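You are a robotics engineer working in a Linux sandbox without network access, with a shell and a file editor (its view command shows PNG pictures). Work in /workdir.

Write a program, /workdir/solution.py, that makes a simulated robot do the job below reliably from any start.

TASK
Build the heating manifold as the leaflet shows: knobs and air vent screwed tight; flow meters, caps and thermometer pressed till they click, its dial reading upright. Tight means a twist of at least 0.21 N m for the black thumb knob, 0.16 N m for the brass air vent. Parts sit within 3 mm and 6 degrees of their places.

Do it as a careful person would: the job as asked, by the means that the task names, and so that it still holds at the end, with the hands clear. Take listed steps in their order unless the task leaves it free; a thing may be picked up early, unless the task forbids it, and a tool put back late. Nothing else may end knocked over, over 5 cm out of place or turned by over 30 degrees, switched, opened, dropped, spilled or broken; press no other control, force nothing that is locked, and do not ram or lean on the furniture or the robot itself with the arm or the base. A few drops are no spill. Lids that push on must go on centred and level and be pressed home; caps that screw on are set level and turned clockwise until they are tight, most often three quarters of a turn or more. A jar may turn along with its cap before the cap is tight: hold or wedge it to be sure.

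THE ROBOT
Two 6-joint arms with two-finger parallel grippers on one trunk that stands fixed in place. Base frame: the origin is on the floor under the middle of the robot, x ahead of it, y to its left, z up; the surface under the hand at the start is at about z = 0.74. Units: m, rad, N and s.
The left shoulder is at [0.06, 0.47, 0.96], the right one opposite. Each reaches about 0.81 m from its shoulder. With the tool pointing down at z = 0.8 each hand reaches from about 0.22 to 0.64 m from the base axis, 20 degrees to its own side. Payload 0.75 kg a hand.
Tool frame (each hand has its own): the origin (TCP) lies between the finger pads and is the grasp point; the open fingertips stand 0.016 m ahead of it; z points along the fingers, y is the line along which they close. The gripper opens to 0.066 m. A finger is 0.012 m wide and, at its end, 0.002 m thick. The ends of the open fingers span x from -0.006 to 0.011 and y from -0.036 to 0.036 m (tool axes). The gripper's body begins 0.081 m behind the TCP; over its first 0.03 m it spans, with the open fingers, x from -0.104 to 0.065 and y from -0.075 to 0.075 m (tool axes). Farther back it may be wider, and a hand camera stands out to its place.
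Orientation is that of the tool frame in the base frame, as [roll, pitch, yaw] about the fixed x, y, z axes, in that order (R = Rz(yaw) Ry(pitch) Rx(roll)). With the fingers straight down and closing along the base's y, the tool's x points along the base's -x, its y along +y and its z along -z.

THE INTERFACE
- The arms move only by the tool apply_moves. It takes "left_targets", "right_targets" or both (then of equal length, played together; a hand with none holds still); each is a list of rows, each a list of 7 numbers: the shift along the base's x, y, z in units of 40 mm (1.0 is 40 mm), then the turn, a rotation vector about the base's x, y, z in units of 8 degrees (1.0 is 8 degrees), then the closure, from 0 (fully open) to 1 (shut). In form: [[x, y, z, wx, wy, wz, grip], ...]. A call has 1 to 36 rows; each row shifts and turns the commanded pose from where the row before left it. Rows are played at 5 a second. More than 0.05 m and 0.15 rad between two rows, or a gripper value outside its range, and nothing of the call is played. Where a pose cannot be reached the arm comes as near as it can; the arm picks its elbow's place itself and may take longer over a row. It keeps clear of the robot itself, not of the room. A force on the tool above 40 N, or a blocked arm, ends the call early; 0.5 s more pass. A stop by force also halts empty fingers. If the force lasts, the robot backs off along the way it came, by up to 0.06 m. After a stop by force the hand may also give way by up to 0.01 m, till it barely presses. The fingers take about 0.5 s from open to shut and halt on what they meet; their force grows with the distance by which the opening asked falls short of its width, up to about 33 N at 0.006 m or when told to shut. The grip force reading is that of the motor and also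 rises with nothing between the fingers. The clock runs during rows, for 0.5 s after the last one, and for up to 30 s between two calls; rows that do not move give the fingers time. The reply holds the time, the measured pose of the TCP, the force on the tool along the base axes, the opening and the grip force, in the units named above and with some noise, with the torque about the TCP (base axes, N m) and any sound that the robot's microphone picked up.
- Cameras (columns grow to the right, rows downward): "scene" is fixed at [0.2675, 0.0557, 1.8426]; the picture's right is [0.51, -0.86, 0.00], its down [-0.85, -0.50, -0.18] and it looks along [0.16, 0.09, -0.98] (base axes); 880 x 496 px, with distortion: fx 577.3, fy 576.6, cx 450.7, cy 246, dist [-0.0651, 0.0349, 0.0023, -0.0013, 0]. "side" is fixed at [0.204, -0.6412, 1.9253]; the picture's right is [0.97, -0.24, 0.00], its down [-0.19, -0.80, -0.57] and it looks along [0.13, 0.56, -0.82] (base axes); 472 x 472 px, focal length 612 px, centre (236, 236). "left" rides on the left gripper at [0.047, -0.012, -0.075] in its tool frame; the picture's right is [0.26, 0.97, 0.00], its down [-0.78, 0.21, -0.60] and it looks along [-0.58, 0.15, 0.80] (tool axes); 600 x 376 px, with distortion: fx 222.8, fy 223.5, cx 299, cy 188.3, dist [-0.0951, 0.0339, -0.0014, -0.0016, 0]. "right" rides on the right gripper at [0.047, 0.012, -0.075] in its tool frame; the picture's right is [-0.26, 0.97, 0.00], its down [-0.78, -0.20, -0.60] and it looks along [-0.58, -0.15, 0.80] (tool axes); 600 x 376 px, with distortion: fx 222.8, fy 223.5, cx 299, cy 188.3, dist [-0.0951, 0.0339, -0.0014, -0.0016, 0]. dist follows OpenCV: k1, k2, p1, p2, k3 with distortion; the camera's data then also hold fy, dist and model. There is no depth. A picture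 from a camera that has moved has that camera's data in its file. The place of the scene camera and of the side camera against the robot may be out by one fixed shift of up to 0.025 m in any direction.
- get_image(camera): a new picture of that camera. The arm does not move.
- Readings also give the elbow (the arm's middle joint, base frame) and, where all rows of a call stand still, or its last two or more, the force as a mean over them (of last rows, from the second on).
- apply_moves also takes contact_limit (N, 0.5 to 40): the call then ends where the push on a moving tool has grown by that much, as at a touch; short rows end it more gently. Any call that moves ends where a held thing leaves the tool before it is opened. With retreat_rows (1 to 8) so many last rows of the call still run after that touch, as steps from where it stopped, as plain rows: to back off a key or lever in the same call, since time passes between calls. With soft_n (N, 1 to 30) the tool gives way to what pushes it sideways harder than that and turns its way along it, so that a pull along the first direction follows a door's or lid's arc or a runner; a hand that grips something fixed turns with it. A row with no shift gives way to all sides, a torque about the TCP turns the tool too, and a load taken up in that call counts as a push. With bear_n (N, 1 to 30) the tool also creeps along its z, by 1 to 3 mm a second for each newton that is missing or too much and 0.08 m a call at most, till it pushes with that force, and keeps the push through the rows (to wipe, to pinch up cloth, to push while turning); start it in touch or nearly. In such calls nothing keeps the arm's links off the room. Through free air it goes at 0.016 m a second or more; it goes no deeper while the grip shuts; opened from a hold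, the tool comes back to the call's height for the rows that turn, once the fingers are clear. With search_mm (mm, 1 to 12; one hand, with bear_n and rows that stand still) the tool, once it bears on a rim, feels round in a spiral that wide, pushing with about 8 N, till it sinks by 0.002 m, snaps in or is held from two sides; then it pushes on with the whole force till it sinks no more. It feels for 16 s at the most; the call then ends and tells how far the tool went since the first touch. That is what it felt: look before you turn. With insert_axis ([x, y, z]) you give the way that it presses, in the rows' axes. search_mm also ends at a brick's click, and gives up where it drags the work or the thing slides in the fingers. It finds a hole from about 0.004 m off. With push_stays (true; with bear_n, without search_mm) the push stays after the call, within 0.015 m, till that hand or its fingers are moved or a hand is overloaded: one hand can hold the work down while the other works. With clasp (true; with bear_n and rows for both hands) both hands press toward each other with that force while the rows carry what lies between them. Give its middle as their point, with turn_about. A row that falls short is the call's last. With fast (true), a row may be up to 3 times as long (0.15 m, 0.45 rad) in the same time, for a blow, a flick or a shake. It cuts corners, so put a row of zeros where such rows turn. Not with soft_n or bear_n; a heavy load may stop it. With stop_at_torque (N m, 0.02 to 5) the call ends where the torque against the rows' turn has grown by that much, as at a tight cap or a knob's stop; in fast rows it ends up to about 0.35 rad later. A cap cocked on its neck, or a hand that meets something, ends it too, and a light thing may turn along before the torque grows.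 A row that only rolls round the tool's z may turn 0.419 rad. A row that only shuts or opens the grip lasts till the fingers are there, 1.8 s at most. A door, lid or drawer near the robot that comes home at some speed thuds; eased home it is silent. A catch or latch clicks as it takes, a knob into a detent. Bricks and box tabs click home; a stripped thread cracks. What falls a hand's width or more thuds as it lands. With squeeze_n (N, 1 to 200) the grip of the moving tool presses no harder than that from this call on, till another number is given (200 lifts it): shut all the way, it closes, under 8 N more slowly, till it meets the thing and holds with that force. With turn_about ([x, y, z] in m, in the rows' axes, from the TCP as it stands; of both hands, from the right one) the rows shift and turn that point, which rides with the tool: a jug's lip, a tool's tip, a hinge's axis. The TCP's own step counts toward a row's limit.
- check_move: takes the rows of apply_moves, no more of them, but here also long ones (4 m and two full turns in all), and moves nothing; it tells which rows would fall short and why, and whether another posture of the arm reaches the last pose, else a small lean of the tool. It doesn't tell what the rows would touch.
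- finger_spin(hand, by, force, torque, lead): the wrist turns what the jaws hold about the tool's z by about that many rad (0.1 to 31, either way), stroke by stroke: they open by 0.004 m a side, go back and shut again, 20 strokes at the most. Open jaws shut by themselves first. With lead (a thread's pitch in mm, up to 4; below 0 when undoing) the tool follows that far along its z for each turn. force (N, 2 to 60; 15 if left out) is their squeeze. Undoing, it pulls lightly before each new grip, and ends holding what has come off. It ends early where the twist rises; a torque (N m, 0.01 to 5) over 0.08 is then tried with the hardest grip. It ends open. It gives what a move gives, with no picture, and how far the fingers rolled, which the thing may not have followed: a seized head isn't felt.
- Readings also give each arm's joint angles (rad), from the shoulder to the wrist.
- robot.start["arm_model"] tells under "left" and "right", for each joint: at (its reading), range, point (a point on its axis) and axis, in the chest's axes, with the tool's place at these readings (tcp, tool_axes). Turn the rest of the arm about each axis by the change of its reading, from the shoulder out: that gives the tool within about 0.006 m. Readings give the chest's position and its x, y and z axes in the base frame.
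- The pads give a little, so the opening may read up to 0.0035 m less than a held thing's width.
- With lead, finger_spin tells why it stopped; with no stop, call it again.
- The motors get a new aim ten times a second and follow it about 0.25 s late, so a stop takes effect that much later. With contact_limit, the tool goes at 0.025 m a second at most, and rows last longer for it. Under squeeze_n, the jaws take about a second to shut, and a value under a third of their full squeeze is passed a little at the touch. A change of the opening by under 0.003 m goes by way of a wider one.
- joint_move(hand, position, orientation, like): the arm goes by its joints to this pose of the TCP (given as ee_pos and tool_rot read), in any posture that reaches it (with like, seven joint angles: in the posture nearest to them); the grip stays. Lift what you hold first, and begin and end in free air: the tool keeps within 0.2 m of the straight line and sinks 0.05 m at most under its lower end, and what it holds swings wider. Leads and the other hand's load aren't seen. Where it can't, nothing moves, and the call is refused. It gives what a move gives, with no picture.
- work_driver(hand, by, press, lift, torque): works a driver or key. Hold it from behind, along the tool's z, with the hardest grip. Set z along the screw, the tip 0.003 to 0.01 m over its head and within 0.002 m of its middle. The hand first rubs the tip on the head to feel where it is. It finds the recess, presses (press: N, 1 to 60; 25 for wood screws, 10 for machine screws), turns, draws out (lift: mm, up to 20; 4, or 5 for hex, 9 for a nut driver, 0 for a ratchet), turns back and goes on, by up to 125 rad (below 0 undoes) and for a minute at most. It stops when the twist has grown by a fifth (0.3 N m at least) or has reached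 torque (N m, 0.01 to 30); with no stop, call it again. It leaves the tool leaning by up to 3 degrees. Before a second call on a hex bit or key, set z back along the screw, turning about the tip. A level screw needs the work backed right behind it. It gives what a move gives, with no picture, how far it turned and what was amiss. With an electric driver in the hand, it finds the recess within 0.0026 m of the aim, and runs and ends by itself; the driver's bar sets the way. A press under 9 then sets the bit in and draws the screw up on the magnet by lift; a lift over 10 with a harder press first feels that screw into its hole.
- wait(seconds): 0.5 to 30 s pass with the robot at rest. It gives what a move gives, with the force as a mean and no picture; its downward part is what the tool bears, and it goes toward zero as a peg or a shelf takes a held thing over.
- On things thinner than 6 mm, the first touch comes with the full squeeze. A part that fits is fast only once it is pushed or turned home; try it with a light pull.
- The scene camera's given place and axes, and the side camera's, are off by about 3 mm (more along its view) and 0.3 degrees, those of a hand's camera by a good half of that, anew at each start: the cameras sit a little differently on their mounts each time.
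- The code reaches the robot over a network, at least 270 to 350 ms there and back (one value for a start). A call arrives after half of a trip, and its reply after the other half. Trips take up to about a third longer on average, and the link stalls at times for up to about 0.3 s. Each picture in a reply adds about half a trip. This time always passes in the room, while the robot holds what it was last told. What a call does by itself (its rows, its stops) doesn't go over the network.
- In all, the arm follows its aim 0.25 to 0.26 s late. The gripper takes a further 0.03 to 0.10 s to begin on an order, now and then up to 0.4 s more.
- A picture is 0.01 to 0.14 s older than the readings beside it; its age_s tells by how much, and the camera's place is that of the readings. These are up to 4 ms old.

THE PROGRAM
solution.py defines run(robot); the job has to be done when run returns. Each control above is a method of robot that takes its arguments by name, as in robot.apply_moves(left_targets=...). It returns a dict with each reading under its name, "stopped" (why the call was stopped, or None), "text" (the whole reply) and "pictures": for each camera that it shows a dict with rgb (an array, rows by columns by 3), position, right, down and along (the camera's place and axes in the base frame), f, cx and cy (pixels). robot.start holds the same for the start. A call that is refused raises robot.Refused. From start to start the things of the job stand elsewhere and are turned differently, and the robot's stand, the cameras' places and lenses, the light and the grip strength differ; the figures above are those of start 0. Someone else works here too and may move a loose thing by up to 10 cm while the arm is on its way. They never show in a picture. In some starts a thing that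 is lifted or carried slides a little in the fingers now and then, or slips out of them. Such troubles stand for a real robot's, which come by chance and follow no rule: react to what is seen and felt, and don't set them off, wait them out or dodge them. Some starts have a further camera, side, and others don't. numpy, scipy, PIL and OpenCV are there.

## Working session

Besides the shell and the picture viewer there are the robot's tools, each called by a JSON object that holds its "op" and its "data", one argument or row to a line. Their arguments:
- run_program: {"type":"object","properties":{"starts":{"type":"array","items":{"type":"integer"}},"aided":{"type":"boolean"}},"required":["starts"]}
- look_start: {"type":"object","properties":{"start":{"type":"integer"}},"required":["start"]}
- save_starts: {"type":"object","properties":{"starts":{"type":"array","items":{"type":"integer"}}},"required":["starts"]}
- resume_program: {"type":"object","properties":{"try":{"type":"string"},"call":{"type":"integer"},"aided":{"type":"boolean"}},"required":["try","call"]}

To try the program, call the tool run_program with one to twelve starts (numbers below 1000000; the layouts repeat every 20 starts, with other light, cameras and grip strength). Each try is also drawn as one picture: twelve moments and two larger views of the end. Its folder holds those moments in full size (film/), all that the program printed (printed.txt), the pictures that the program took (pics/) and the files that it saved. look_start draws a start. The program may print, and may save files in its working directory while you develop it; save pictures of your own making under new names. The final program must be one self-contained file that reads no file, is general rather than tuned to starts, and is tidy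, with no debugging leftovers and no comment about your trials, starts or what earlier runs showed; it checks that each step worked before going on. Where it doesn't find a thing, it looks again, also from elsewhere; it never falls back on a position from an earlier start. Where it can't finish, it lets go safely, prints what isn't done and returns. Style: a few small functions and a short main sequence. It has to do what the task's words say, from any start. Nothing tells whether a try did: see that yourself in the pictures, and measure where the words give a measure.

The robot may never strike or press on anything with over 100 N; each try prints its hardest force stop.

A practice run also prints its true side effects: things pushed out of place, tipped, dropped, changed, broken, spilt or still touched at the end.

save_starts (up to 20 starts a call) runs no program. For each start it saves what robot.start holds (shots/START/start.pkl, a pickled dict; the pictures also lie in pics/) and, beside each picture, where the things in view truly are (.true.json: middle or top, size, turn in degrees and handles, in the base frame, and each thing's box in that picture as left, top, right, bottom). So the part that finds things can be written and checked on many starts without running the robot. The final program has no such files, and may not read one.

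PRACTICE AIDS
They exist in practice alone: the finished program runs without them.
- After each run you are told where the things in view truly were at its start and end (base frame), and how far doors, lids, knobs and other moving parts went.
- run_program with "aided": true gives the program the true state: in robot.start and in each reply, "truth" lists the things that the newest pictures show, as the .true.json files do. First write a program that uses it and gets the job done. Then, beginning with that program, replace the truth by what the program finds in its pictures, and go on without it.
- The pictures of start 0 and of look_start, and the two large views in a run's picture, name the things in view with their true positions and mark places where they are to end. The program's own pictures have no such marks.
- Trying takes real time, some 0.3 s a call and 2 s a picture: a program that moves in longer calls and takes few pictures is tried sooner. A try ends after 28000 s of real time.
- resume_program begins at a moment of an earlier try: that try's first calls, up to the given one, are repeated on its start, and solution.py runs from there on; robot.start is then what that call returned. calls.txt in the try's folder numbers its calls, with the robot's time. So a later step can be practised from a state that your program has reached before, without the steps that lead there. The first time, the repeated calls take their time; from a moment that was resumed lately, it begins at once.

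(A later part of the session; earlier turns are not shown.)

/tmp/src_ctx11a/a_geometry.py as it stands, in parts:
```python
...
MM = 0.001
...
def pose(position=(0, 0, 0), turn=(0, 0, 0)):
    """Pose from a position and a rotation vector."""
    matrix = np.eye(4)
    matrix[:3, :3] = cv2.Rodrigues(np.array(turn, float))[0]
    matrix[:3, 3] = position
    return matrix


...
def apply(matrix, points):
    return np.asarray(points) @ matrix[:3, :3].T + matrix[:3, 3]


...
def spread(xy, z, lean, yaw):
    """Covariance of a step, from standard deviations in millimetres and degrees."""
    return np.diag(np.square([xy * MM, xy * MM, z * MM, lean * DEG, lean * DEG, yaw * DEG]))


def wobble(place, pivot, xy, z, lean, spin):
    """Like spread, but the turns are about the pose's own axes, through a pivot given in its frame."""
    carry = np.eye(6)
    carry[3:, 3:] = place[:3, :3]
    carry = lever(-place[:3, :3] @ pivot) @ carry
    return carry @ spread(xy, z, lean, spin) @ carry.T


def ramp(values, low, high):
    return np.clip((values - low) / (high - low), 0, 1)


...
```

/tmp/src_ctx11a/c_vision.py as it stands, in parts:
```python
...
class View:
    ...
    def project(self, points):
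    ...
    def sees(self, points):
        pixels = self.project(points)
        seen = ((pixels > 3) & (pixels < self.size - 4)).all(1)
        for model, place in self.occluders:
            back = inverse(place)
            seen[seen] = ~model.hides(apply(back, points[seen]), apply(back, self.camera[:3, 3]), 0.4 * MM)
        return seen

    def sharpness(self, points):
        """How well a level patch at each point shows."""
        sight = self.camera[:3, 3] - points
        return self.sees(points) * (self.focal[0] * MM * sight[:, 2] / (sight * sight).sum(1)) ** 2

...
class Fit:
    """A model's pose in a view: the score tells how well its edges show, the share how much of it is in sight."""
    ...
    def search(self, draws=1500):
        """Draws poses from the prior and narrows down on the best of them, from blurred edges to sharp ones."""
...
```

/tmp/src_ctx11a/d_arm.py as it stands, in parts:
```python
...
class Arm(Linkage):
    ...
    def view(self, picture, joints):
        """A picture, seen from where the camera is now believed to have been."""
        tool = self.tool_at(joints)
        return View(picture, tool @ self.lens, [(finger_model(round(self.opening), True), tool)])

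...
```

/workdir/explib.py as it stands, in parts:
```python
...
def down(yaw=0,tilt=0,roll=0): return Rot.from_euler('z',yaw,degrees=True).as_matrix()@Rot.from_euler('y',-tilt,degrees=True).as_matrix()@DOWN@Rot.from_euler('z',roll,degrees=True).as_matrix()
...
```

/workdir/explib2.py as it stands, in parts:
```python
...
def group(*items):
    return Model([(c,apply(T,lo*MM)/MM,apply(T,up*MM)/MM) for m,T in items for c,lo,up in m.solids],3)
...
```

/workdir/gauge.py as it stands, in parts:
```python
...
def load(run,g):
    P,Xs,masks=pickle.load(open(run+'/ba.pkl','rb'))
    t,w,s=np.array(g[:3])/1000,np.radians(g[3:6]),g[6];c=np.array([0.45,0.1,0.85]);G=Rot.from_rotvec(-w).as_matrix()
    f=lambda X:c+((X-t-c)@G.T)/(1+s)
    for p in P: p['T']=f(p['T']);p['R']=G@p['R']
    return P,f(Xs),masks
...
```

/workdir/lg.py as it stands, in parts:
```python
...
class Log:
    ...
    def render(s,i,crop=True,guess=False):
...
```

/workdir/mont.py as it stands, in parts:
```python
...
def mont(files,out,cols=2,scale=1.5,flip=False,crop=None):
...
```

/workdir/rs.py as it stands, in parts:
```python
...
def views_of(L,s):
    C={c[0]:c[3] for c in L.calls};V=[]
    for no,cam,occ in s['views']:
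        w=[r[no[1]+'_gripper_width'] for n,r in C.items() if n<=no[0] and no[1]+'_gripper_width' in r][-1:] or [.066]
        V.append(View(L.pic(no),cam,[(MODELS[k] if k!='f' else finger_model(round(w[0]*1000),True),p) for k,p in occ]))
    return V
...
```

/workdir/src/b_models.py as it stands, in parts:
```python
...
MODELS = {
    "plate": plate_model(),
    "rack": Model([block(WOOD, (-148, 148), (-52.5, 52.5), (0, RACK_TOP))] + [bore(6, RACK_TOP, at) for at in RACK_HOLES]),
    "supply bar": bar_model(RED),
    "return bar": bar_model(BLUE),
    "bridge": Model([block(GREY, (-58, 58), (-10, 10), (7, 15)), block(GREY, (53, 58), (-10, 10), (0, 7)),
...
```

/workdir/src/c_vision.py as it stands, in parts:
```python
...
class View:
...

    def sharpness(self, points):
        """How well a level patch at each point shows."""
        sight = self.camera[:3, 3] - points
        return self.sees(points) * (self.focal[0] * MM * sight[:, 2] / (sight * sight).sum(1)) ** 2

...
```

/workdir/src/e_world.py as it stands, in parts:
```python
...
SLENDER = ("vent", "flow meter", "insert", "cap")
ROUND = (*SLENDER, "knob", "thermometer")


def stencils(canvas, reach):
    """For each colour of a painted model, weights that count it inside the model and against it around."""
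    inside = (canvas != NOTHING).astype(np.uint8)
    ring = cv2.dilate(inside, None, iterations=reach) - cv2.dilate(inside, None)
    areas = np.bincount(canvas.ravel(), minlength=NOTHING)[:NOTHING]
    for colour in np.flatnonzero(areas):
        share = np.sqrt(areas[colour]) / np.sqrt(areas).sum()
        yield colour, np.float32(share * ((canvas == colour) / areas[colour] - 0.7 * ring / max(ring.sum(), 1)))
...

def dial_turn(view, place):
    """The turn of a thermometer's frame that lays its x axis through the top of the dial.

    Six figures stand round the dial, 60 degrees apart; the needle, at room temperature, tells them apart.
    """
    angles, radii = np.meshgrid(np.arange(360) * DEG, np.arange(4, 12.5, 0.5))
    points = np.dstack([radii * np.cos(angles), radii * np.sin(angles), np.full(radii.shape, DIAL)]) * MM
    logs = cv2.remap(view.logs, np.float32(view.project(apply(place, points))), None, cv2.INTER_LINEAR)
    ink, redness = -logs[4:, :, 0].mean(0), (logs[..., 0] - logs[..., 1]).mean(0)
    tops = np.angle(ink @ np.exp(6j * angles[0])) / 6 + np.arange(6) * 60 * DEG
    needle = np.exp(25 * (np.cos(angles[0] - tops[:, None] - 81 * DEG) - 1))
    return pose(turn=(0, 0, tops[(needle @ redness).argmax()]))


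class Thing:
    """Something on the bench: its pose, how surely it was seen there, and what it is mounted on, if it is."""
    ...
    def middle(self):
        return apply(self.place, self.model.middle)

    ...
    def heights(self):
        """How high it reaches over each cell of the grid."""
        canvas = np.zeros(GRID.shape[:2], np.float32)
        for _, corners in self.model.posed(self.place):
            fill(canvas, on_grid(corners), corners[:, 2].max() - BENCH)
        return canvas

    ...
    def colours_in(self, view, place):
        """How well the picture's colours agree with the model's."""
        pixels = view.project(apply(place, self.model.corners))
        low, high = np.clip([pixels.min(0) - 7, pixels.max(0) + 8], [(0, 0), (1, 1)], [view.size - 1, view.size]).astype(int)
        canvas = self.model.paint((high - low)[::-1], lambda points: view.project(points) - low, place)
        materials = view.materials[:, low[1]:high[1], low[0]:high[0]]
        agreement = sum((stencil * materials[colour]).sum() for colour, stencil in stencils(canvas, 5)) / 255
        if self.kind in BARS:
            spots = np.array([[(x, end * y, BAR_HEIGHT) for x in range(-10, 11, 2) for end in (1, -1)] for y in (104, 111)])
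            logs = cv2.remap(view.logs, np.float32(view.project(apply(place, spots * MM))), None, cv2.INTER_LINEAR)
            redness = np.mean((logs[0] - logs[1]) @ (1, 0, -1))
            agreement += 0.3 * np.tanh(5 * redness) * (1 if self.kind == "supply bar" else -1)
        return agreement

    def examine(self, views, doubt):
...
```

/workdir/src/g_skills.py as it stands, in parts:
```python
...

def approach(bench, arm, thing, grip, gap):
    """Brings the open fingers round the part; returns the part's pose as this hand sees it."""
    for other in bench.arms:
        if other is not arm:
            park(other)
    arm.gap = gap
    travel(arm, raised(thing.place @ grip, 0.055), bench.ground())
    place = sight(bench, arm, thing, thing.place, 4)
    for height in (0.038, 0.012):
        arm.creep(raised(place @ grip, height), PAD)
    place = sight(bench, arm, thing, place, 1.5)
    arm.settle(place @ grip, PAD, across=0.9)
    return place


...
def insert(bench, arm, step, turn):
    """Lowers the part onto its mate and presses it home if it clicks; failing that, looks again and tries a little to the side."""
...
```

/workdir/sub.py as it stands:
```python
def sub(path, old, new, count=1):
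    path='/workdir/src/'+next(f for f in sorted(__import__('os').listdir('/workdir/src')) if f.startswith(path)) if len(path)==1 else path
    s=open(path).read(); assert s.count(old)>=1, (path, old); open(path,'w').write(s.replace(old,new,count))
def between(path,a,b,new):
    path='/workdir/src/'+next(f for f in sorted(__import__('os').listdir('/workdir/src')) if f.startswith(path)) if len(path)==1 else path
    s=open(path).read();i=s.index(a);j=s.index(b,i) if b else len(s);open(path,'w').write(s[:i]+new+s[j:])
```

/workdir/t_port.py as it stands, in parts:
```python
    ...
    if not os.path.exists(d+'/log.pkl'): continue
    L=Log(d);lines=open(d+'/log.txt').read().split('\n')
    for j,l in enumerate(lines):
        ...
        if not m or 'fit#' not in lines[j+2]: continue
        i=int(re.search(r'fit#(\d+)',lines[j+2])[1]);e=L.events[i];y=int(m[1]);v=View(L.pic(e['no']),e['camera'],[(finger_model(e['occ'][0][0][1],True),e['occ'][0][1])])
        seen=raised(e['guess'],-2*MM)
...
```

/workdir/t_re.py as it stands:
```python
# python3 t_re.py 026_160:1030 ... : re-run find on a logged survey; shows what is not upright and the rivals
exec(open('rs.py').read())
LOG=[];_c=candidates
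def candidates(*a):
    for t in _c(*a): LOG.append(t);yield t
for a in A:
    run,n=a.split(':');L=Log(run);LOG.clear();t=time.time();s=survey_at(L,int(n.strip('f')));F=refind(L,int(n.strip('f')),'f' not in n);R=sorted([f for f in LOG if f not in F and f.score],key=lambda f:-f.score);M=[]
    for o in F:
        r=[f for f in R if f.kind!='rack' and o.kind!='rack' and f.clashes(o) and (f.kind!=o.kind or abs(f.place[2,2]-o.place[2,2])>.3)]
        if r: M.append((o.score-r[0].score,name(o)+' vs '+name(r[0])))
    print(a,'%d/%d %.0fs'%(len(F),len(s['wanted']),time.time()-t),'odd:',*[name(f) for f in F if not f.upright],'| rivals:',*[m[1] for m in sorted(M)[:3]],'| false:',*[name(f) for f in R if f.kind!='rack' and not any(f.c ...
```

View /workdir/v/a.png

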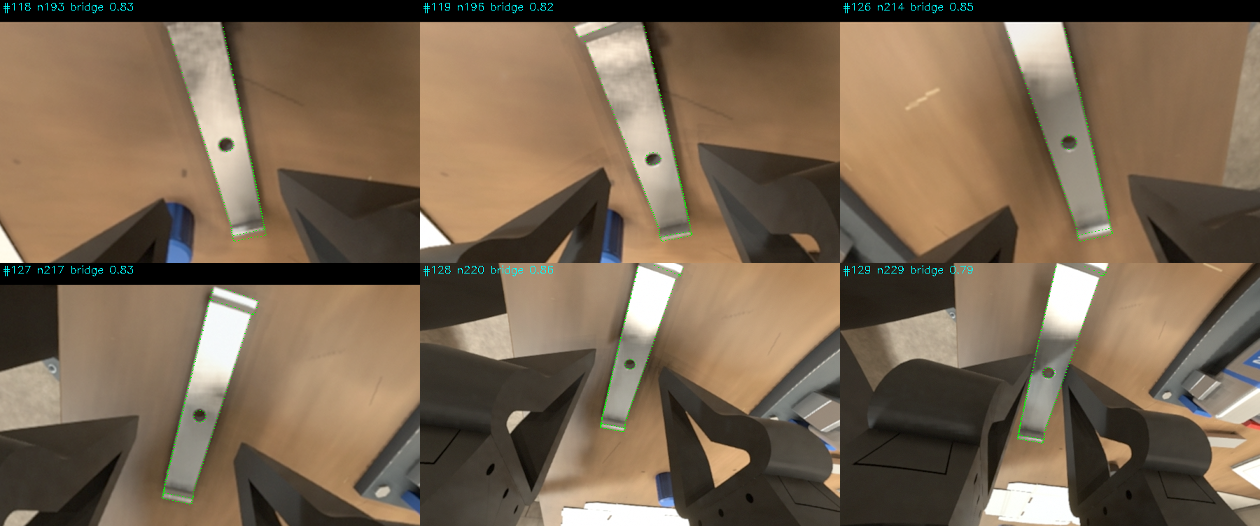

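```bash
cd /workdir && cat > t_feet.py <<'EOF'
exec(open('rs.py').read())
import itertools
m=MODELS['bridge'];flip=pose((0,0,.022),(np.pi,0,0));OUT=[]
def truth_tilt(L,n,P):
    best=None
    for c in L.calls:
        if c[0]<=n:
            T=[t for t in c[3].get('truth',[]) if 'bridge' in t['name'] and np.linalg.norm(np.subtract(t['centre'],P)[:2])<.035]
            if T: best=T[0].get('tilt')
    return best
def crop(v,place):
    x,y=np.meshgrid(np.arange(-66,66.1,.5),np.arange(-14,14.1,1));top=15 if place[2,2]>0 else 7
    pts=apply(place,np.dstack([x,y,0*x+top])*MM);px=np.float32(v.project(pts))
    return dict(im=cv2.remap(v.logs.mean(2),px,None,cv2.INTER_LINEAR),seen=v.sees(pts[8:21:6].reshape(-1,3)).reshape(3,-1).all(0),px=px[14])
for run in A:
    L=Log(run)
    for i,e in enumerate(L.events):
        if e['kind']=='bridge' and e['score']>.5 and abs(e['place'][2,2])>.95 and (i==0 or L.events[i-1]['no']!=e['no'] or L.events[i-1]['kind']!='bridge'):
            t=truth_tilt(L,e['n'],e['place'][:3,3])
            if t is not None and (t<15 or t>165): OUT.append(dict(crop(L.view(e),e['place']),run=run,n=e['n'],true=t>90,hyp=e['place'][2,2]<0,src='close',z=e['place'][2,3]))
    done=[]
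    for s in L.surveys:
        B=[p for k,p,sc in s['found'] if k=='bridge' and abs(p[2,2])>.95 and not any(np.linalg.norm(p[:3,3]-d)<.01 for d in done)]
        if not B: continue
        views=views_of(L,s)
        for p in B:
            done.append(p[:3,3]);t=truth_tilt(L,s['n'],p[:3,3])
            if t is None or 15<t<165: continue
            core=apply(p,m.core[::7]);w=np.array([v.sharpness(core).mean()*v.sees(core).mean()**2 for v in views])
            for j in np.argsort(-w)[:4]:
              if w[j]>.12*w.max():
                for q in (p,p@pose((0,0,.015),(np.pi,0,0))):
                    f=Fit(views[j],m,q,spread(2,1.5,.4,.5));OUT.append(dict(crop(views[j],f.place),run=run,n=s['n'],true=t>90,hyp=q[2,2]<0,src='survey',w=w[j],z=p[2,3],id=tuple(p[:2,3])))
pickle.dump(OUT,open('/tmp/feet_%s.pkl'%A[0],'wb'));print(len(OUT),sum(o['true'] for o in OUT))
EOF
(python3 t_feet.py 030_219 030_217 030_220 030_221 030_225 030_227 030_228 030_233 030_1042 030_1049 029_1026 029_1022 & python3 t_feet.py 029_202 029_203 029_204 029_212 029_214 029_215 029_216 028_1002 028_1006 028_1015 028_182 028_183 028_184 028_186 028_192 028_194 028_195 028_196; wait) 2>&1 | tail
```

```text
Traceback (most recent call last):
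  File "/workdir/t_feet.py", line 16, in <module>
    L=Log(run)
  File "<string>", line 8, in __init__
FileNotFoundError: [Errno 2] No such file or directory: '/workdir/runs/028_start1002/log.pkl'
453 49
```

```bash
cd /workdir && ls runs/02[6-9]*/log.pkl | sed 's/runs.//; s/start//; s/.log.pkl//' | tr '\n' ' '; python3 t_feet.py 029_202 029_203 029_204 029_212 029_214 029_215 029_216 2>&1 | tail -3; cat > /tmp/a.py <<'EOF'
import pickle,glob,numpy as np,cv2
D=[o for f in glob.glob('/tmp/feet_*.pkl') for o in pickle.load(open(f,'rb'))]
def pan(os_):
    out=[]
    for o in os_:
        im=o['im']-np.median(o['im'][8:21]);im=np.clip(128+im*130,0,255).astype(np.uint8);im[:,~o['seen']]//=3;out.append(np.pad(cv2.resize(im,(265,40)),2))
    return np.vstack(out)
R=np.random.default_rng(0);cols=[]
for src,true in (('close',1),('survey',1),('close',0),('survey',0)):
    S=[o for o in D if o['src']==src and o['true']==true and (src=='close' or not o['hyp'])];print(src,true,len(S));cols.append(pan([S[i] for i in R.choice(len(S),14,len(S)<14)]))
cv2.imwrite('v/a.png',np.hstack(cols))
EOF
python3 - < /tmp/a.py
```

```text
026_160 026_161 026_165 026_167 026_168 026_169 026_170 026_171 026_173 026_178 027_182 027_184 027_186 027_194 029_1022 029_1026 029_202 029_203 029_204 029_206 029_212 029_214 029_215 029_216 264 0
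close 1 25
survey 1 12
close 0 330
survey 0 169
```

View /workdir/v/a.png

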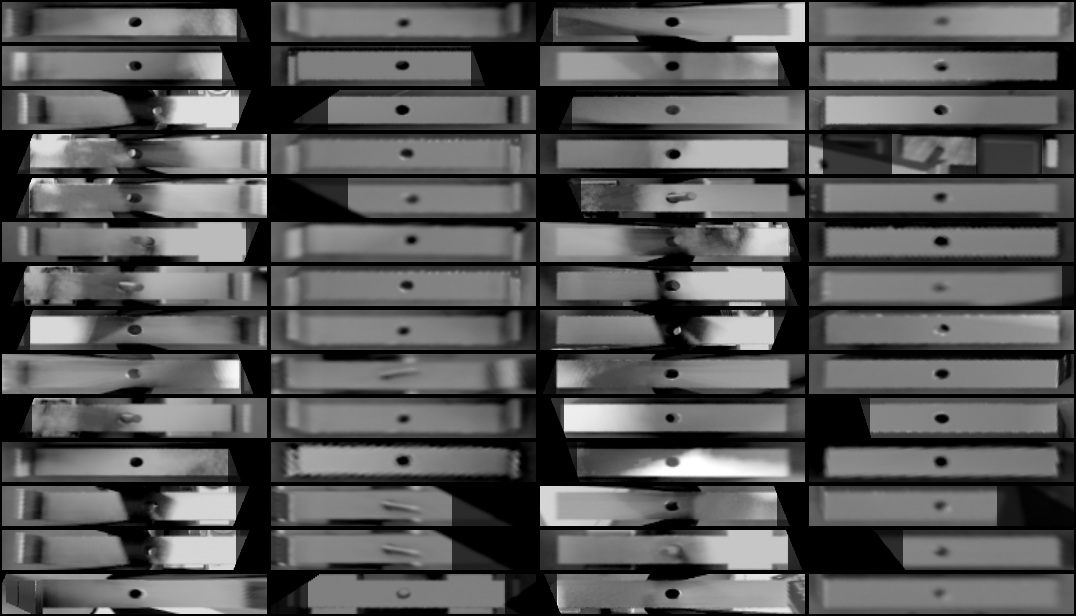

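```bash
cd /workdir && cat > /tmp/a.py <<'EOF'
import pickle,glob,numpy as np,cv2,collections
np.set_printoptions(precision=2,suppress=True,linewidth=200)
D=[o for f in glob.glob('/tmp/feet_*.pkl') for o in pickle.load(open(f,'rb'))]
X=np.arange(-66,66.1,.5)
def groove(o,lim,lo=47,hi=62):
    out=[]
    for s in (1,-1):
        p=o['im'][9:20].mean(0)[::s];seen=o['seen'][::s];k=(X>=lo-3)&(X<=hi)
        if not seen[k].all(): continue
        p=p[k];d=np.minimum(np.maximum.accumulate(p),np.maximum.accumulate(p[::-1])[::-1])-p
        out.append(d[X[k]<=lim].max())
    return out
for lim in (54.5,55.5,56.5,58):
  for src in ('close','survey'):
    for true in (1,0):
        v=[np.mean(g) for o in D if o['src']==src and o['true']==true and (g:=groove(o,lim))]
        print(lim,src,true,len(v),np.percentile(v,[0,5,15,50,85,95,99,100]))
G=collections.defaultdict(list)
for o in D:
    if o['src']=='survey' and (g:=groove(o,55.5)): G[(o['true'],o['run'],o['n'],round(o['id'][0],2),o['hyp'])].append(np.mean(g))
for k,v in G.items():
    if k[0] or max(v)>.04: print(k,np.array(v))
print([(o['run'],o['n'],round(o['z'],2),np.round(g,2)) for o in D if o['src']=='close' and not o['true'] and (g:=groove(o,55.5)) and np.mean(g)>.06])
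EOF
python3 - < /tmp/a.py | sed 's/np.float64//g; s/np.True_/T/g; s/np.False_/F/g; s/array//g; s/, dtype=float32//g'
```

```text
54.5 close 1 25 [0.   0.03 0.16 0.48 0.61 0.69 0.71 0.71]
54.5 close 0 330 [0.   0.   0.   0.   0.01 0.02 0.04 0.1 ]
54.5 survey 1 22 [0.01 0.03 0.14 0.26 0.32 0.75 0.81 0.82]
54.5 survey 0 332 [0.   0.   0.   0.   0.01 0.01 0.03 0.1 ]
55.5 close 1 25 [0.   0.04 0.19 0.5  0.61 0.69 0.71 0.71]
55.5 close 0 330 [0.   0.   0.   0.   0.01 0.02 0.05 0.11]
55.5 survey 1 22 [0.01 0.03 0.14 0.26 0.35 0.8  0.82 0.82]
55.5 survey 0 332 [0.   0.   0.   0.   0.01 0.01 0.06 0.14]
56.5 close 1 25 [0.02 0.07 0.19 0.5  0.61 0.69 0.71 0.71]
56.5 close 0 330 [0.   0.   0.   0.   0.01 0.03 0.06 0.12]
56.5 survey 1 22 [0.01 0.03 0.14 0.26 0.35 0.8  0.82 0.82]
56.5 survey 0 332 [0.   0.   0.   0.   0.01 0.02 0.08 0.14]
58 close 1 25 [0.1  0.13 0.19 0.5  0.61 0.69 0.71 0.71]
58 close 0 330 [0.   0.   0.   0.   0.02 0.06 0.26 0.35]
58 survey 1 22 [0.01 0.03 0.14 0.26 0.48 0.81 0.82 0.82]
58 survey 0 332 [0.   0.   0.   0.   0.01 0.05 0.14 0.27]
(True, '030_219', 191, (0.36), F) [0.26 0.22 0.15 0.25]
(True, '030_219', 191, (0.36), T) [0.27 0.24 0.14 0.26]
(True, '030_219', 292, (0.53), F) [0.06 0.01 0.35]
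(True, '030_219', 292, (0.53), T) [0.03 0.28 0.37]
(False, '030_1042', 249, (0.48), T) [0.   0.07 0.   0.  ]
(True, '029_1026', 183, (0.56), T) [0.82 0.29 0.23 0.3 ]
(True, '029_1026', 183, (0.56), F) [0.82 0.3  0.23 0.31]
(False, '029_203', 37, (0.51), T) [0.   0.01 0.06 0.  ]
(False, '029_212', 243, (0.48), T) [0.01 0.14 0.   0.1 ]
(False, '029_214', 37, (0.61), T) [0.  0.1 0.  0. ]
[('030_219', 403, (0.78), ([0.  , 0.16])), ('030_221', 184, (0.79), ([0.11]))]
```

```bash
cd /workdir && cat > t_flip.py <<'EOF'
exec(open('rs.py').read())
import re
for run in A:
    L=Log(run);lines=open(L.folder+'/log.txt').read().split('\n');idx=[]
    for i,l in enumerate(lines):
        if ' approach ' in l and 'TROUBLE' not in l and 'screw' not in lines[i-2]+lines[i-1]:
            idx+=[(k,int(m.group(1))) for k,m in enumerate([m for x in lines[i+1:i+5] if (m:=re.search(r'fit#(\d+)',x))][:2])]
    for k,i in idx:
        e=L.events[i]
        if e['kind'] in ROUND and abs(e['place'][2,2])>.97 and e['score']>.26:
            m=MODELS[e['kind']];v=L.view(e);a=Fit(v,m,e['guess'],e['prior']);flip=pose(2*m.middle*(0,0,1),(np.pi,0,0))
            b=Fit(v,m,a.place@flip,wobble(a.place@flip,m.middle,2,2,.5,0));t=Thing(e['kind'],a.place)
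            print(run,e['n'],e['kind'].replace(' ','_'),k,int(e['place'][2,2]<0),'%.2f %.2f %.2f %.2f'%(a.score,b.score,t.colours_in(v,a.place),t.colours_in(v,b.place)))
EOF
(python3 t_flip.py 030_217 030_220 030_221 030_225 030_227 030_228 030_1042 030_1049 > /tmp/o1 & python3 t_flip.py 029_1026 029_1022 029_202 029_203 029_204 029_212 029_215 026_160 026_161 026_165 026_167 026_168 026_169 026_170 026_171 026_173 026_178 > /tmp/o2; wait); cat > /tmp/a.py <<'EOF'
import numpy as np,collections
np.set_printoptions(precision=2,suppress=True,linewidth=200)
G=collections.defaultdict(list)
for l in open('/tmp/o1').readlines()+open('/tmp/o2').readlines():
    r,n,k,j,f,a,b,c,d=l.split();a,b,c,d=map(float,(a,b,c,d));G[(k,f,j)].append((a-b,a*(.5+.7*c)-b*(.5+.7*d),r,n))
for k in sorted(G):
    v=np.array([x[:2] for x in G[k]]);print(k,len(v),np.percentile(v[:,0],[0,5,20,50]),np.percentile(v[:,1],[0,5,20,50]),[x[2:] for x in G[k] if x[0]<-.02][:4])
EOF
python3 - < /tmp/a.py
```

```text
  File "/workdir/t_flip.py", line 7
    idx+=[(k,int(m.group(1))) for k,m in enumerate([m for x in lines[i+1:i+5] if (m:=re.search(r'fit#(\d+)',x))][:2])]
                                                                                  ^^^^^^^^^^^^^^^^^^^^^^^^^^^^
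SyntaxError: assignment expression cannot be used in a comprehension iterable expression
  File "/workdir/t_flip.py", line 7
    idx+=[(k,int(m.group(1))) for k,m in enumerate([m for x in lines[i+1:i+5] if (m:=re.search(r'fit#(\d+)',x))][:2])]
                                                                                  ^^^^^^^^^^^^^^^^^^^^^^^^^^^^
SyntaxError: assignment expression cannot be used in a comprehension iterable expression
```

```bash
cd /workdir && python3 - <<'EOF'
s=open('t_flip.py').read()
i=s.index('            idx+=');j=s.index('\n',i)
open('t_flip.py','w').write(s[:i]+"            idx+=list(enumerate(map(int,re.findall(r'fit#(\\d+)',' '.join(lines[i+1:i+5]))[:2])))"+s[j:])
EOF
(python3 t_flip.py 030_217 030_220 030_221 030_225 030_227 030_228 030_1042 030_1049 > /tmp/o1 & python3 t_flip.py 029_1026 029_1022 029_202 029_203 029_204 029_212 029_215 026_160 026_161 026_165 026_167 026_168 026_169 026_170 026_171 026_173 026_178 > /tmp/o2; wait); python3 - < /tmp/a.py
```

```text
('cap', '0', '0') 146 [-0.01  0.03  0.08  0.16] [-0.    0.18  0.23  0.33] []
('cap', '0', '1') 146 [0.03 0.07 0.14 0.2 ] [0.17 0.2  0.28 0.36] []
('cap', '1', '0') 1 [-0.01 -0.01 -0.01 -0.01] [-0.15 -0.15 -0.15 -0.15] []
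('cap', '1', '1') 1 [-0.11 -0.11 -0.11 -0.11] [-0.14 -0.14 -0.14 -0.14] [('030_1042', '1000')]
('flow_meter', '0', '0') 74 [0.24 0.28 0.31 0.34] [0.28 0.3  0.34 0.42] []
('flow_meter', '0', '1') 74 [0.24 0.27 0.3  0.34] [0.24 0.28 0.33 0.38] []
('insert', '0', '0') 79 [0.04 0.12 0.16 0.22] [-0.03  0.06  0.14  0.22] []
('insert', '0', '1') 79 [0.07 0.13 0.2  0.25] [0.05 0.13 0.19 0.27] []
('knob', '0', '0') 64 [0.07 0.17 0.22 0.27] [-0.06  0.25  0.31  0.38] []
('knob', '0', '1') 63 [0.05 0.2  0.22 0.28] [-0.06  0.26  0.3   0.37] []
('knob', '1', '0') 3 [-0.05 -0.05 -0.05 -0.04] [-0.01  0.    0.02  0.07] [('029_1026', '425'), ('029_1022', '249')]
('knob', '1', '1') 2 [-0.02 -0.02 -0.01  0.01] [0.05 0.05 0.06 0.08] []
('thermometer', '0', '0') 36 [0.35 0.43 0.48 0.54] [0.37 0.44 0.5  0.59] []
('thermometer', '0', '1') 36 [0.38 0.4  0.43 0.46] [0.32 0.33 0.39 0.46] []
('thermometer', '1', '0') 4 [0.23 0.28 0.41 0.53] [0.18 0.24 0.41 0.57] []
('thermometer', '1', '1') 4 [-0.13 -0.11 -0.04  0.04] [-0.02 -0.02  0.01  0.07] [('029_1026', '574')]
('vent', '0', '0') 19 [0.13 0.13 0.16 0.21] [0.13 0.15 0.18 0.25] []
('vent', '0', '1') 19 [0.18 0.18 0.2  0.24] [0.2  0.21 0.23 0.25] []
```

```bash
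cd /workdir && cat > /tmp/a.py <<'EOF'
exec(open('rs.py').read())
ims=[]
for run,kind in (('030_1042','cap'),('029_1026','knob'),('029_1022','knob')):
    L=Log(run);I=[i for i,e in enumerate(L.events) if e['kind']==kind and e['place'][2,2]<-.95 and (L.events[i-1]['no']!=e['no'])]
    print(run,I);ims+=[L.render(i) for i in I[:3]]
mont(ims,'v/a.png',3,.7)
EOF
python3 - < /tmp/a.py
```

```text
030_1042 [243, 439, 440, 441]
029_1026 [109, 147, 148, 149]
029_1022 [96, 97, 98]
```

View /workdir/v/a.png

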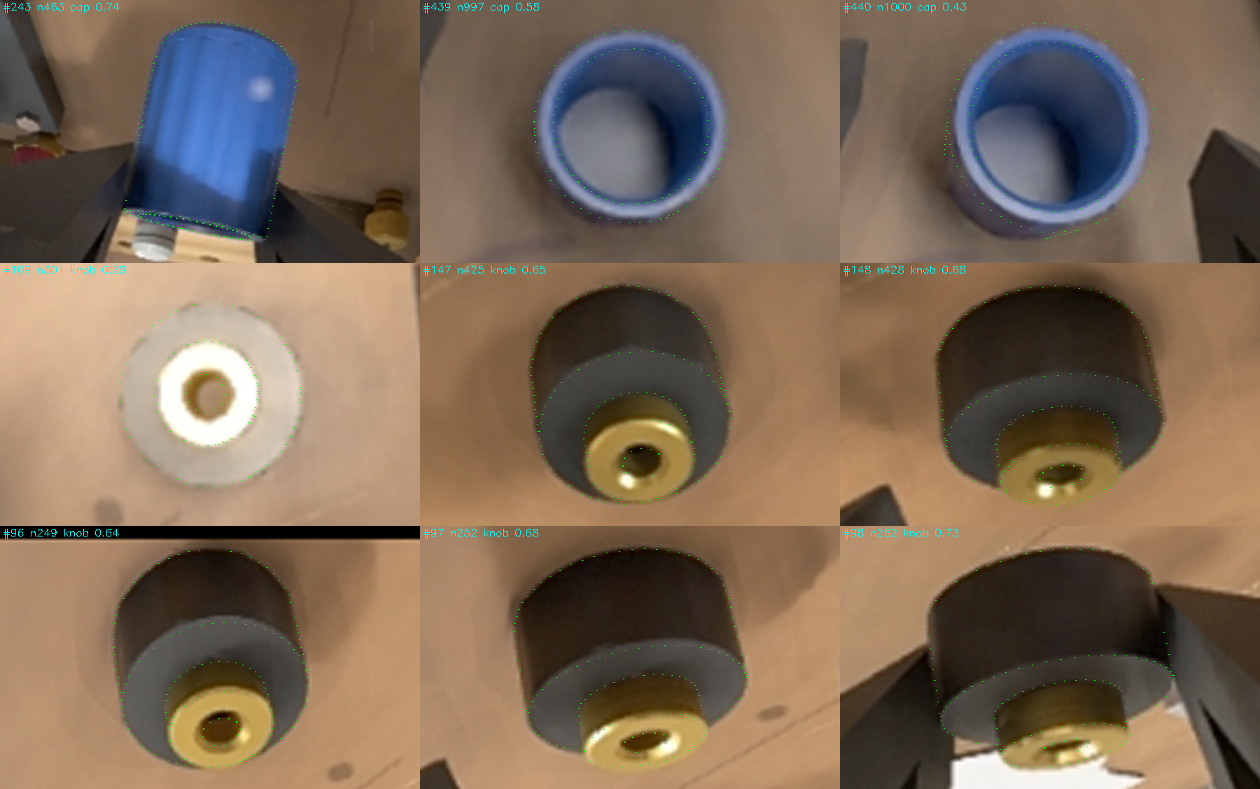

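```bash
cd /workdir && cat > t_plain.py <<'EOF'
exec(open('rs.py').read())
NAME={'bridge':'bridge','knob':'knob','cap':'cap'};TOP={'bridge':15,'knob':18.1,'cap':35.2};FLIP={'bridge':22,'knob':23.4,'cap':35.2};OUT=[]
def truth_tilt(L,n,kind,P):
    best=None
    for c in L.calls:
        if c[0]<=n:
            T=[t for t in c[3].get('truth',[]) if kind in t['name'] and np.linalg.norm(np.subtract(t['centre'],P)[:2])<.03]
            if T: best=T[0].get('tilt')
    return best
def crop(v,kind,place):
    h=62 if kind=='bridge' else 14;x,y=np.meshgrid(np.arange(-h,h+.1,1.),np.arange(-14,14.1,1))
    pts=apply(place,np.dstack([x,y,0*x+TOP[kind]])*MM);px=np.float32(v.project(pts))
    return dict(im=cv2.remap(v.logs,px,None,cv2.INTER_LINEAR),seen=v.sees(pts.reshape(-1,3)).reshape(x.shape),x=x,y=y)
def up(kind,p,z=None): return p if p[2,2]>0 else p@pose((0,0,(z or FLIP[kind])*MM),(np.pi,0,0))
for run in A:
    L=Log(run);lines=open(L.folder+'/log.txt').read().split('\n');idx=[];import re
    for i,l in enumerate(lines):
        if ' approach ' in l and 'TROUBLE' not in l: idx+=list(map(int,re.findall(r'fit#(\d+)',' '.join(lines[i+1:i+5]))[:2]))
    for i in idx:
        e=L.events[i];k=e['kind']
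        if k in NAME and e['score']>.26 and abs(e['place'][2,2])>.95:
            t=truth_tilt(L,e['n'],k,e['place'][:3,3])
            if t is not None and (t<15 or t>165):
                v=L.view(e);p=e['place'] if e['place'][2,2]>0 else Fit(v,MODELS[k],up(k,e['place']),spread(2,2,.5,.5)).place
                OUT.append(dict(crop(v,k,p),kind=k,run=run,n=e['n'],true=t>90,src='close'))
    done=[]
    for s in L.surveys:
        B=[(k,p) for k,p,sc in s['found'] if k in NAME and abs(p[2,2])>.95 and not any(np.linalg.norm(p[:3,3]-d)<.01 for d in done)]
        if not B: continue
        views=views_of(L,s)
        for k,p in B:
            m=MODELS[k];done.append(p[:3,3]);t=truth_tilt(L,s['n'],k,p[:3,3])
            if t is None or 15<t<165: continue
            core=apply(p,m.core[::7]);w=np.array([v.sharpness(core).mean()*v.sees(core).mean()**2 for v in views])
            for j in np.argsort(-w)[:4]:
              if w[j]>.12*w.max():
                f=Fit(views[j],m,up(k,p,2000*m.middle[2]),spread(2,1.5,.4,.5));OUT.append(dict(crop(views[j],k,f.place),kind=k,run=run,n=s['n'],true=t>90,src='survey',w=w[j],id=tuple(p[:2,3].round(2))))
pickle.dump(OUT,open('/tmp/plain_%s.pkl'%A[0],'wb'));print(len(OUT),sum(o['true'] for o in OUT))
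EOF
(python3 t_plain.py 030_219 030_217 030_220 030_221 030_225 030_227 030_228 030_233 030_1042 030_1049 029_1026 029_1022 029_202 029_203 & python3 t_plain.py 029_204 029_212 029_214 029_215 029_216 026_160 026_161 026_165 026_167 026_168 026_169 026_170 026_171 026_173 026_178 027_182 027_184 027_186 027_194; wait) 2>&1 | tail; cat > /tmp/a.py <<'EOF'
import pickle,glob,numpy as np,cv2,collections
np.set_printoptions(precision=2,suppress=True,linewidth=200)
D=[o for f in glob.glob('/tmp/plain_*.pkl') for o in pickle.load(open(f,'rb'))]
def masks(o):
    x,y=o['x'],o['y'];r=np.hypot(x,y)
    return {'bridge':[(abs(x-s*50)<=6)&(abs(y)<=5) for s in (1,-1)],'knob':[(r>5)&(r<12)],'cap':[r<10.5]}[o['kind']]
def feat(o,how):
    out=[]
    for m in masks(o):
        if o['seen'][m].mean()<.8: continue
        m=m&o['seen'];x,y=o['x'][m]-o['x'][m].mean(),o['y'][m];B=np.c_[x,y,1+0*x] if how[0]=='l' else np.c_[x,y,x*x,x*y,y*y,1+0*x];c=o['im'][m];res=c-B@np.linalg.lstsq(B,c,rcond=None)[0]
        res=np.linalg.norm(res,axis=1)/3**.5;out.append(np.median(res) if how[1]=='m' else res.mean())
    return np.mean(out) if out else None
for kind in ('bridge','knob','cap'):
  for how in ('lm','la','qa'):
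    line=[]
    for src in ('close','survey'):
      for true in (1,0):
        v=[g for o in D if o['kind']==kind and o['src']==src and o['true']==true and (g:=feat(o,how)) is not None]
        line.append('%s%d(%d) %s'%(src[0],true,len(v),(1000*np.percentile(v,[0,15,50] if true else [50,95,99,100])).astype(int) if v else ''))
    print(kind,how,*line)
EOF
python3 - < /tmp/a.py
```

```text
729 39
1037 52
bridge lm c1(16) [34 64 93] c0(176) [ 5 30 50 58] s1(36) [12 54 70] s0(279) [ 5 12 19 29]
bridge la c1(16) [ 40  78 107] c0(176) [ 6 37 53 67] s1(36) [16 60 85] s0(279) [ 7 17 21 31]
bridge qa c1(16) [20 46 84] c0(176) [ 5 24 31 40] s1(36) [13 37 61] s0(279) [ 5 13 16 18]
knob lm c1(11) [154 189 220] c0(227) [ 22  71  99 132] s1(16) [116 153 174] s0(266) [ 12  25  34 113]
knob la c1(11) [165 222 272] c0(227) [ 25  76 108 131] s1(16) [135 171 199] s0(266) [ 14  28  40 129]
knob qa c1(11) [ 87 166 190] c0(227) [17 45 77 86] s1(16) [ 98 109 136] s0(266) [11 19 30 80]
cap lm c1(4) [191 196 219] c0(272) [ 22 107 177 204] s1(8) [ 81 115 140] s0(432) [19 43 51 58]
cap la c1(4) [200 213 255] c0(272) [ 26 117 173 211] s1(8) [103 135 144] s0(432) [24 49 55 68]
cap qa c1(4) [164 177 202] c0(272) [ 18  81 105 153] s1(8) [72 80 98] s0(432) [17 26 33 47]
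```

```bash
cd /workdir && cat > /tmp/a.py <<'EOF'
exec(open('sub.py').read())
sub('e','''ROUND = (*SLENDER, "knob", "thermometer")
''','''ROUND = (*SLENDER, "knob", "thermometer")

# Parts whose outline is much the same upside down. Some patches of the top face are plain, those of the underside
# are not: the patches' points, the heights of both faces (mm), and the unevenness that tells them apart.
SQUARE = np.mgrid[-12:13, -12:13].reshape(2, -1).T
RADII = np.linalg.norm(SQUARE, axis=1)
FACES = {"bridge": ([SQUARE / 2.2 + (end, 0) for end in (-50.5, 50.5)], (15, 7), 0.04),
         "knob": ([SQUARE[(RADII > 5) & (RADII < 12)]], (18.1, 5.3), 0.08),
         "cap": ([SQUARE[RADII < 10.5]], (35.2, 0), 0.08)}
''')
sub('e','''def dial_turn(view, place):''','''def wrong_face(view, kind, place):
    """How surely, from 0 to 1, the face that shows is not the one that this pose turns upwards."""
    (patches, heights, limit), flipped, unevenness = FACES[kind], int(place[2, 2] < 0), []
    for patch in patches:
        points = apply(place, np.insert(patch * MM, 2, heights[flipped] * MM, axis=1))
        if view.sees(points).all():
            logs, slope = view.sample(points[None])[0], np.insert(patch, 2, 1, axis=1)
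            unevenness.append(np.sqrt(np.square(logs - slope @ np.linalg.pinv(slope) @ logs).mean(1)).mean())
    return abs(ramp(np.mean(unevenness) / limit, 0.7, 1.3) - flipped) if unevenness else 0


def dial_turn(view, place):''')
sub('e','logs = cv2.remap(view.logs, np.float32(view.project(apply(place, points))), None, cv2.INTER_LINEAR)','logs = view.sample(apply(place, points))')
sub('e','logs = cv2.remap(view.logs, np.float32(view.project(apply(place, spots * MM))), None, cv2.INTER_LINEAR)','logs = view.sample(apply(place, spots * MM))')
sub('e','''        return agreement
''','''        if self.kind in FACES and abs(place[2, 2]) > 0.9:
            agreement -= 0.45 * wrong_face(view, self.kind, place)
        return agreement
''')
sub('c','''    def sharpness(self, points):''','''    def sample(self, points):
        """The logarithms of red, green and blue at a table of points."""
        return cv2.remap(self.logs, np.float32(self.project(points)), None, cv2.INTER_LINEAR)

    def sharpness(self, points):''')
EOF
python3 - < /tmp/a.py; (python3 t_re.py 030_219:191 030_219:292 030_1042:508f 029_1022:228f > /tmp/o1 2>&1 & python3 t_re.py 029_1026:275f 029_1026:411f 029_214:307f 030_233:700 > /tmp/o2 2>&1; wait); cat /tmp/o1 /tmp/o2; grep -nE "TROUBLE|found" runs/030_start233/log.txt | cut -c1-100; grep " vent(" runs/030_start233/log.txt | head -4 | cut -c1-150
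```

```text
030_219:191 18/18 18s odd: bridge(364 -120 748 l180)0.64 | rivals: bridge(364 -120 748 l180)0.64 vs bridge(364 -120 747 l0)0.50 vent(675 252 772 l0)0.48 vs vent(676 252 765 l180)0.31 insert(256 241 754 l0)0.55 vs insert(257 238 750 l180)0.37 | false: bridge(749 -270 751 l92)0.26 bridge(230 -215 748 l0)0.25
030_219:292 18/18 37s odd: | rivals: insert(256 240 754 l0)0.55 vs insert(258 239 750 l180)0.43 vent(675 251 772 l0)0.49 vs vent(676 252 765 l180)0.31 flow m(659 392 769 l0)0.54 vs flow m(667 395 752 l79)0.27 | false: bridge(460 133 756 l5)0.36 bridge(455 180 759 l5)0.35
030_1042:508f 16/16 26s odd: insert(263 103 749 l72)0.57 thermo(326 33 754 l59)0.52 knob(271 -148 753 l93)0.46 vent(318 -93 753 l91)0.45 | rivals: cap(343 114 758 l0)0.56 vs cap(344 115 758 l180)0.54 insert(215 275 754 l0)0.61 vs insert(215 275 750 l180)0.51 insert(260 235 754 l0)0.60 vs insert(260 233 750 l180)0.46 | false: thermo(682 206 757 l0)0.21 cap(442 200 762 l90)0.20
029_1022:228f 19/20 38s odd: knob(309 -277 755 l90)0.61 insert(351 -154 749 l90)0.59 knob(428 -172 749 l180)0.58 | rivals: insert(216 280 754 l0)0.55 vs insert(218 283 750 l180)0.41 insert(261 240 754 l0)0.56 vs insert(265 242 750 l180)0.41 supply(329 38 762 l0)0.58 vs return(329 38 762 l0)0.40 | false: thermo(666 80 754 l74)0.30 thermo(666 80 754 l74)0.30
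029_1026:275f 20/20 29s odd: bridge(559 -271 747 l180)0.84 insert(533 401 752 l82)0.70 thermo(632 360 757 l180)0.64 knob(475 -176 749 l180)0.61 knob(326 -265 754 l90)0.58 | rivals: insert(534 209 754 l0)0.62 vs insert(536 208 750 l180)0.50 return(269 63 762 l0)0.57 vs supply(269 63 762 l0)0.37 knob(475 -176 749 l180)0.61 vs knob(473 -175 746 l39)0.41 | false: bridge(702 -449 750 l64)0.26 bridge(702 -424 750 l64)0.26
029_1026:411f 20/20 36s odd: thermo(325 464 757 l180)0.47 knob(303 -286 752 l38)0.37 knob(476 -176 749 l180)0.34 | rivals: knob(476 -176 749 l180)0.34 vs knob(474 -176 749 l0)0.25 insert(534 209 754 l0)0.65 vs insert(536 208 750 l180)0.49 thermo(325 464 757 l180)0.47 vs thermo(324 472 753 l73)0.28 | false: bridge(702 -426 750 l64)0.26 bridge(702 -450 751 l64)0.26
029_214:307f 15/15 40s odd: | rivals: insert(538 520 754 l0)0.64 vs insert(538 524 750 l180)0.52 knob(276 -265 749 l0)0.38 vs thermo(282 -264 757 l180)0.20 insert(362 544 754 l0)0.63 vs insert(361 547 750 l180)0.42 | false: cap(481 -27 765 l85)0.27 knob(462 174 765 l0)0.27
030_233:700 21/21 22s odd: insert(478 278 761 l58)0.60 | rivals: insert(478 278 761 l58)0.60 vs insert(474 278 760 l2)0.57 return(277 69 762 l0)0.57 vs supply(277 69 762 l0)0.45 insert(247 318 754 l0)0.60 vs insert(248 319 750 l180)0.45 | false: bridge(388 -353 748 l0)0.33 bridge(732 -387 751 l63)0.32
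50:  37   111   found 21 of 21, cpu 28
798: 668  1548     TROUBLE in approach : the vent is not where it was
836: 704  1654   found 13 of 14, cpu 28
840: 704  1654   TROUBLE in next_move : no vent in sight
877: 739  1779   found 13 of 14, cpu 39
880: 739  1779   TROUBLE in next_move : no vent in sight
917: 774  1906   found 13 of 14, cpu 20
920: 774  1906   TROUBLE in next_move : no vent in sight
957: 809  2023   found 13 of 14, cpu 20
960: 809  2023   TROUBLE in next_move : no vent in sight
  37   111       vent(361.7 371.6 739.9|0.0 -0.1 y-0.0) 0.59
 623  1452   next_move 6 -> Move(3.0 vent(361.7 371.6 739.9|0.0 -0.1 y-0.0) L tilt44 w29 own)
 623  1452   pick Move(3.0 vent(361.7 371.6 739.9|0.0 -0.1 y-0.0) L tilt44 w29 own)
 623  1452     approach L vent(361.7 371.6 739.9|0.0 -0.1 y-0.0) (11.0 -1.9 50.6|-43.2 6.9 y170.0) 53
```

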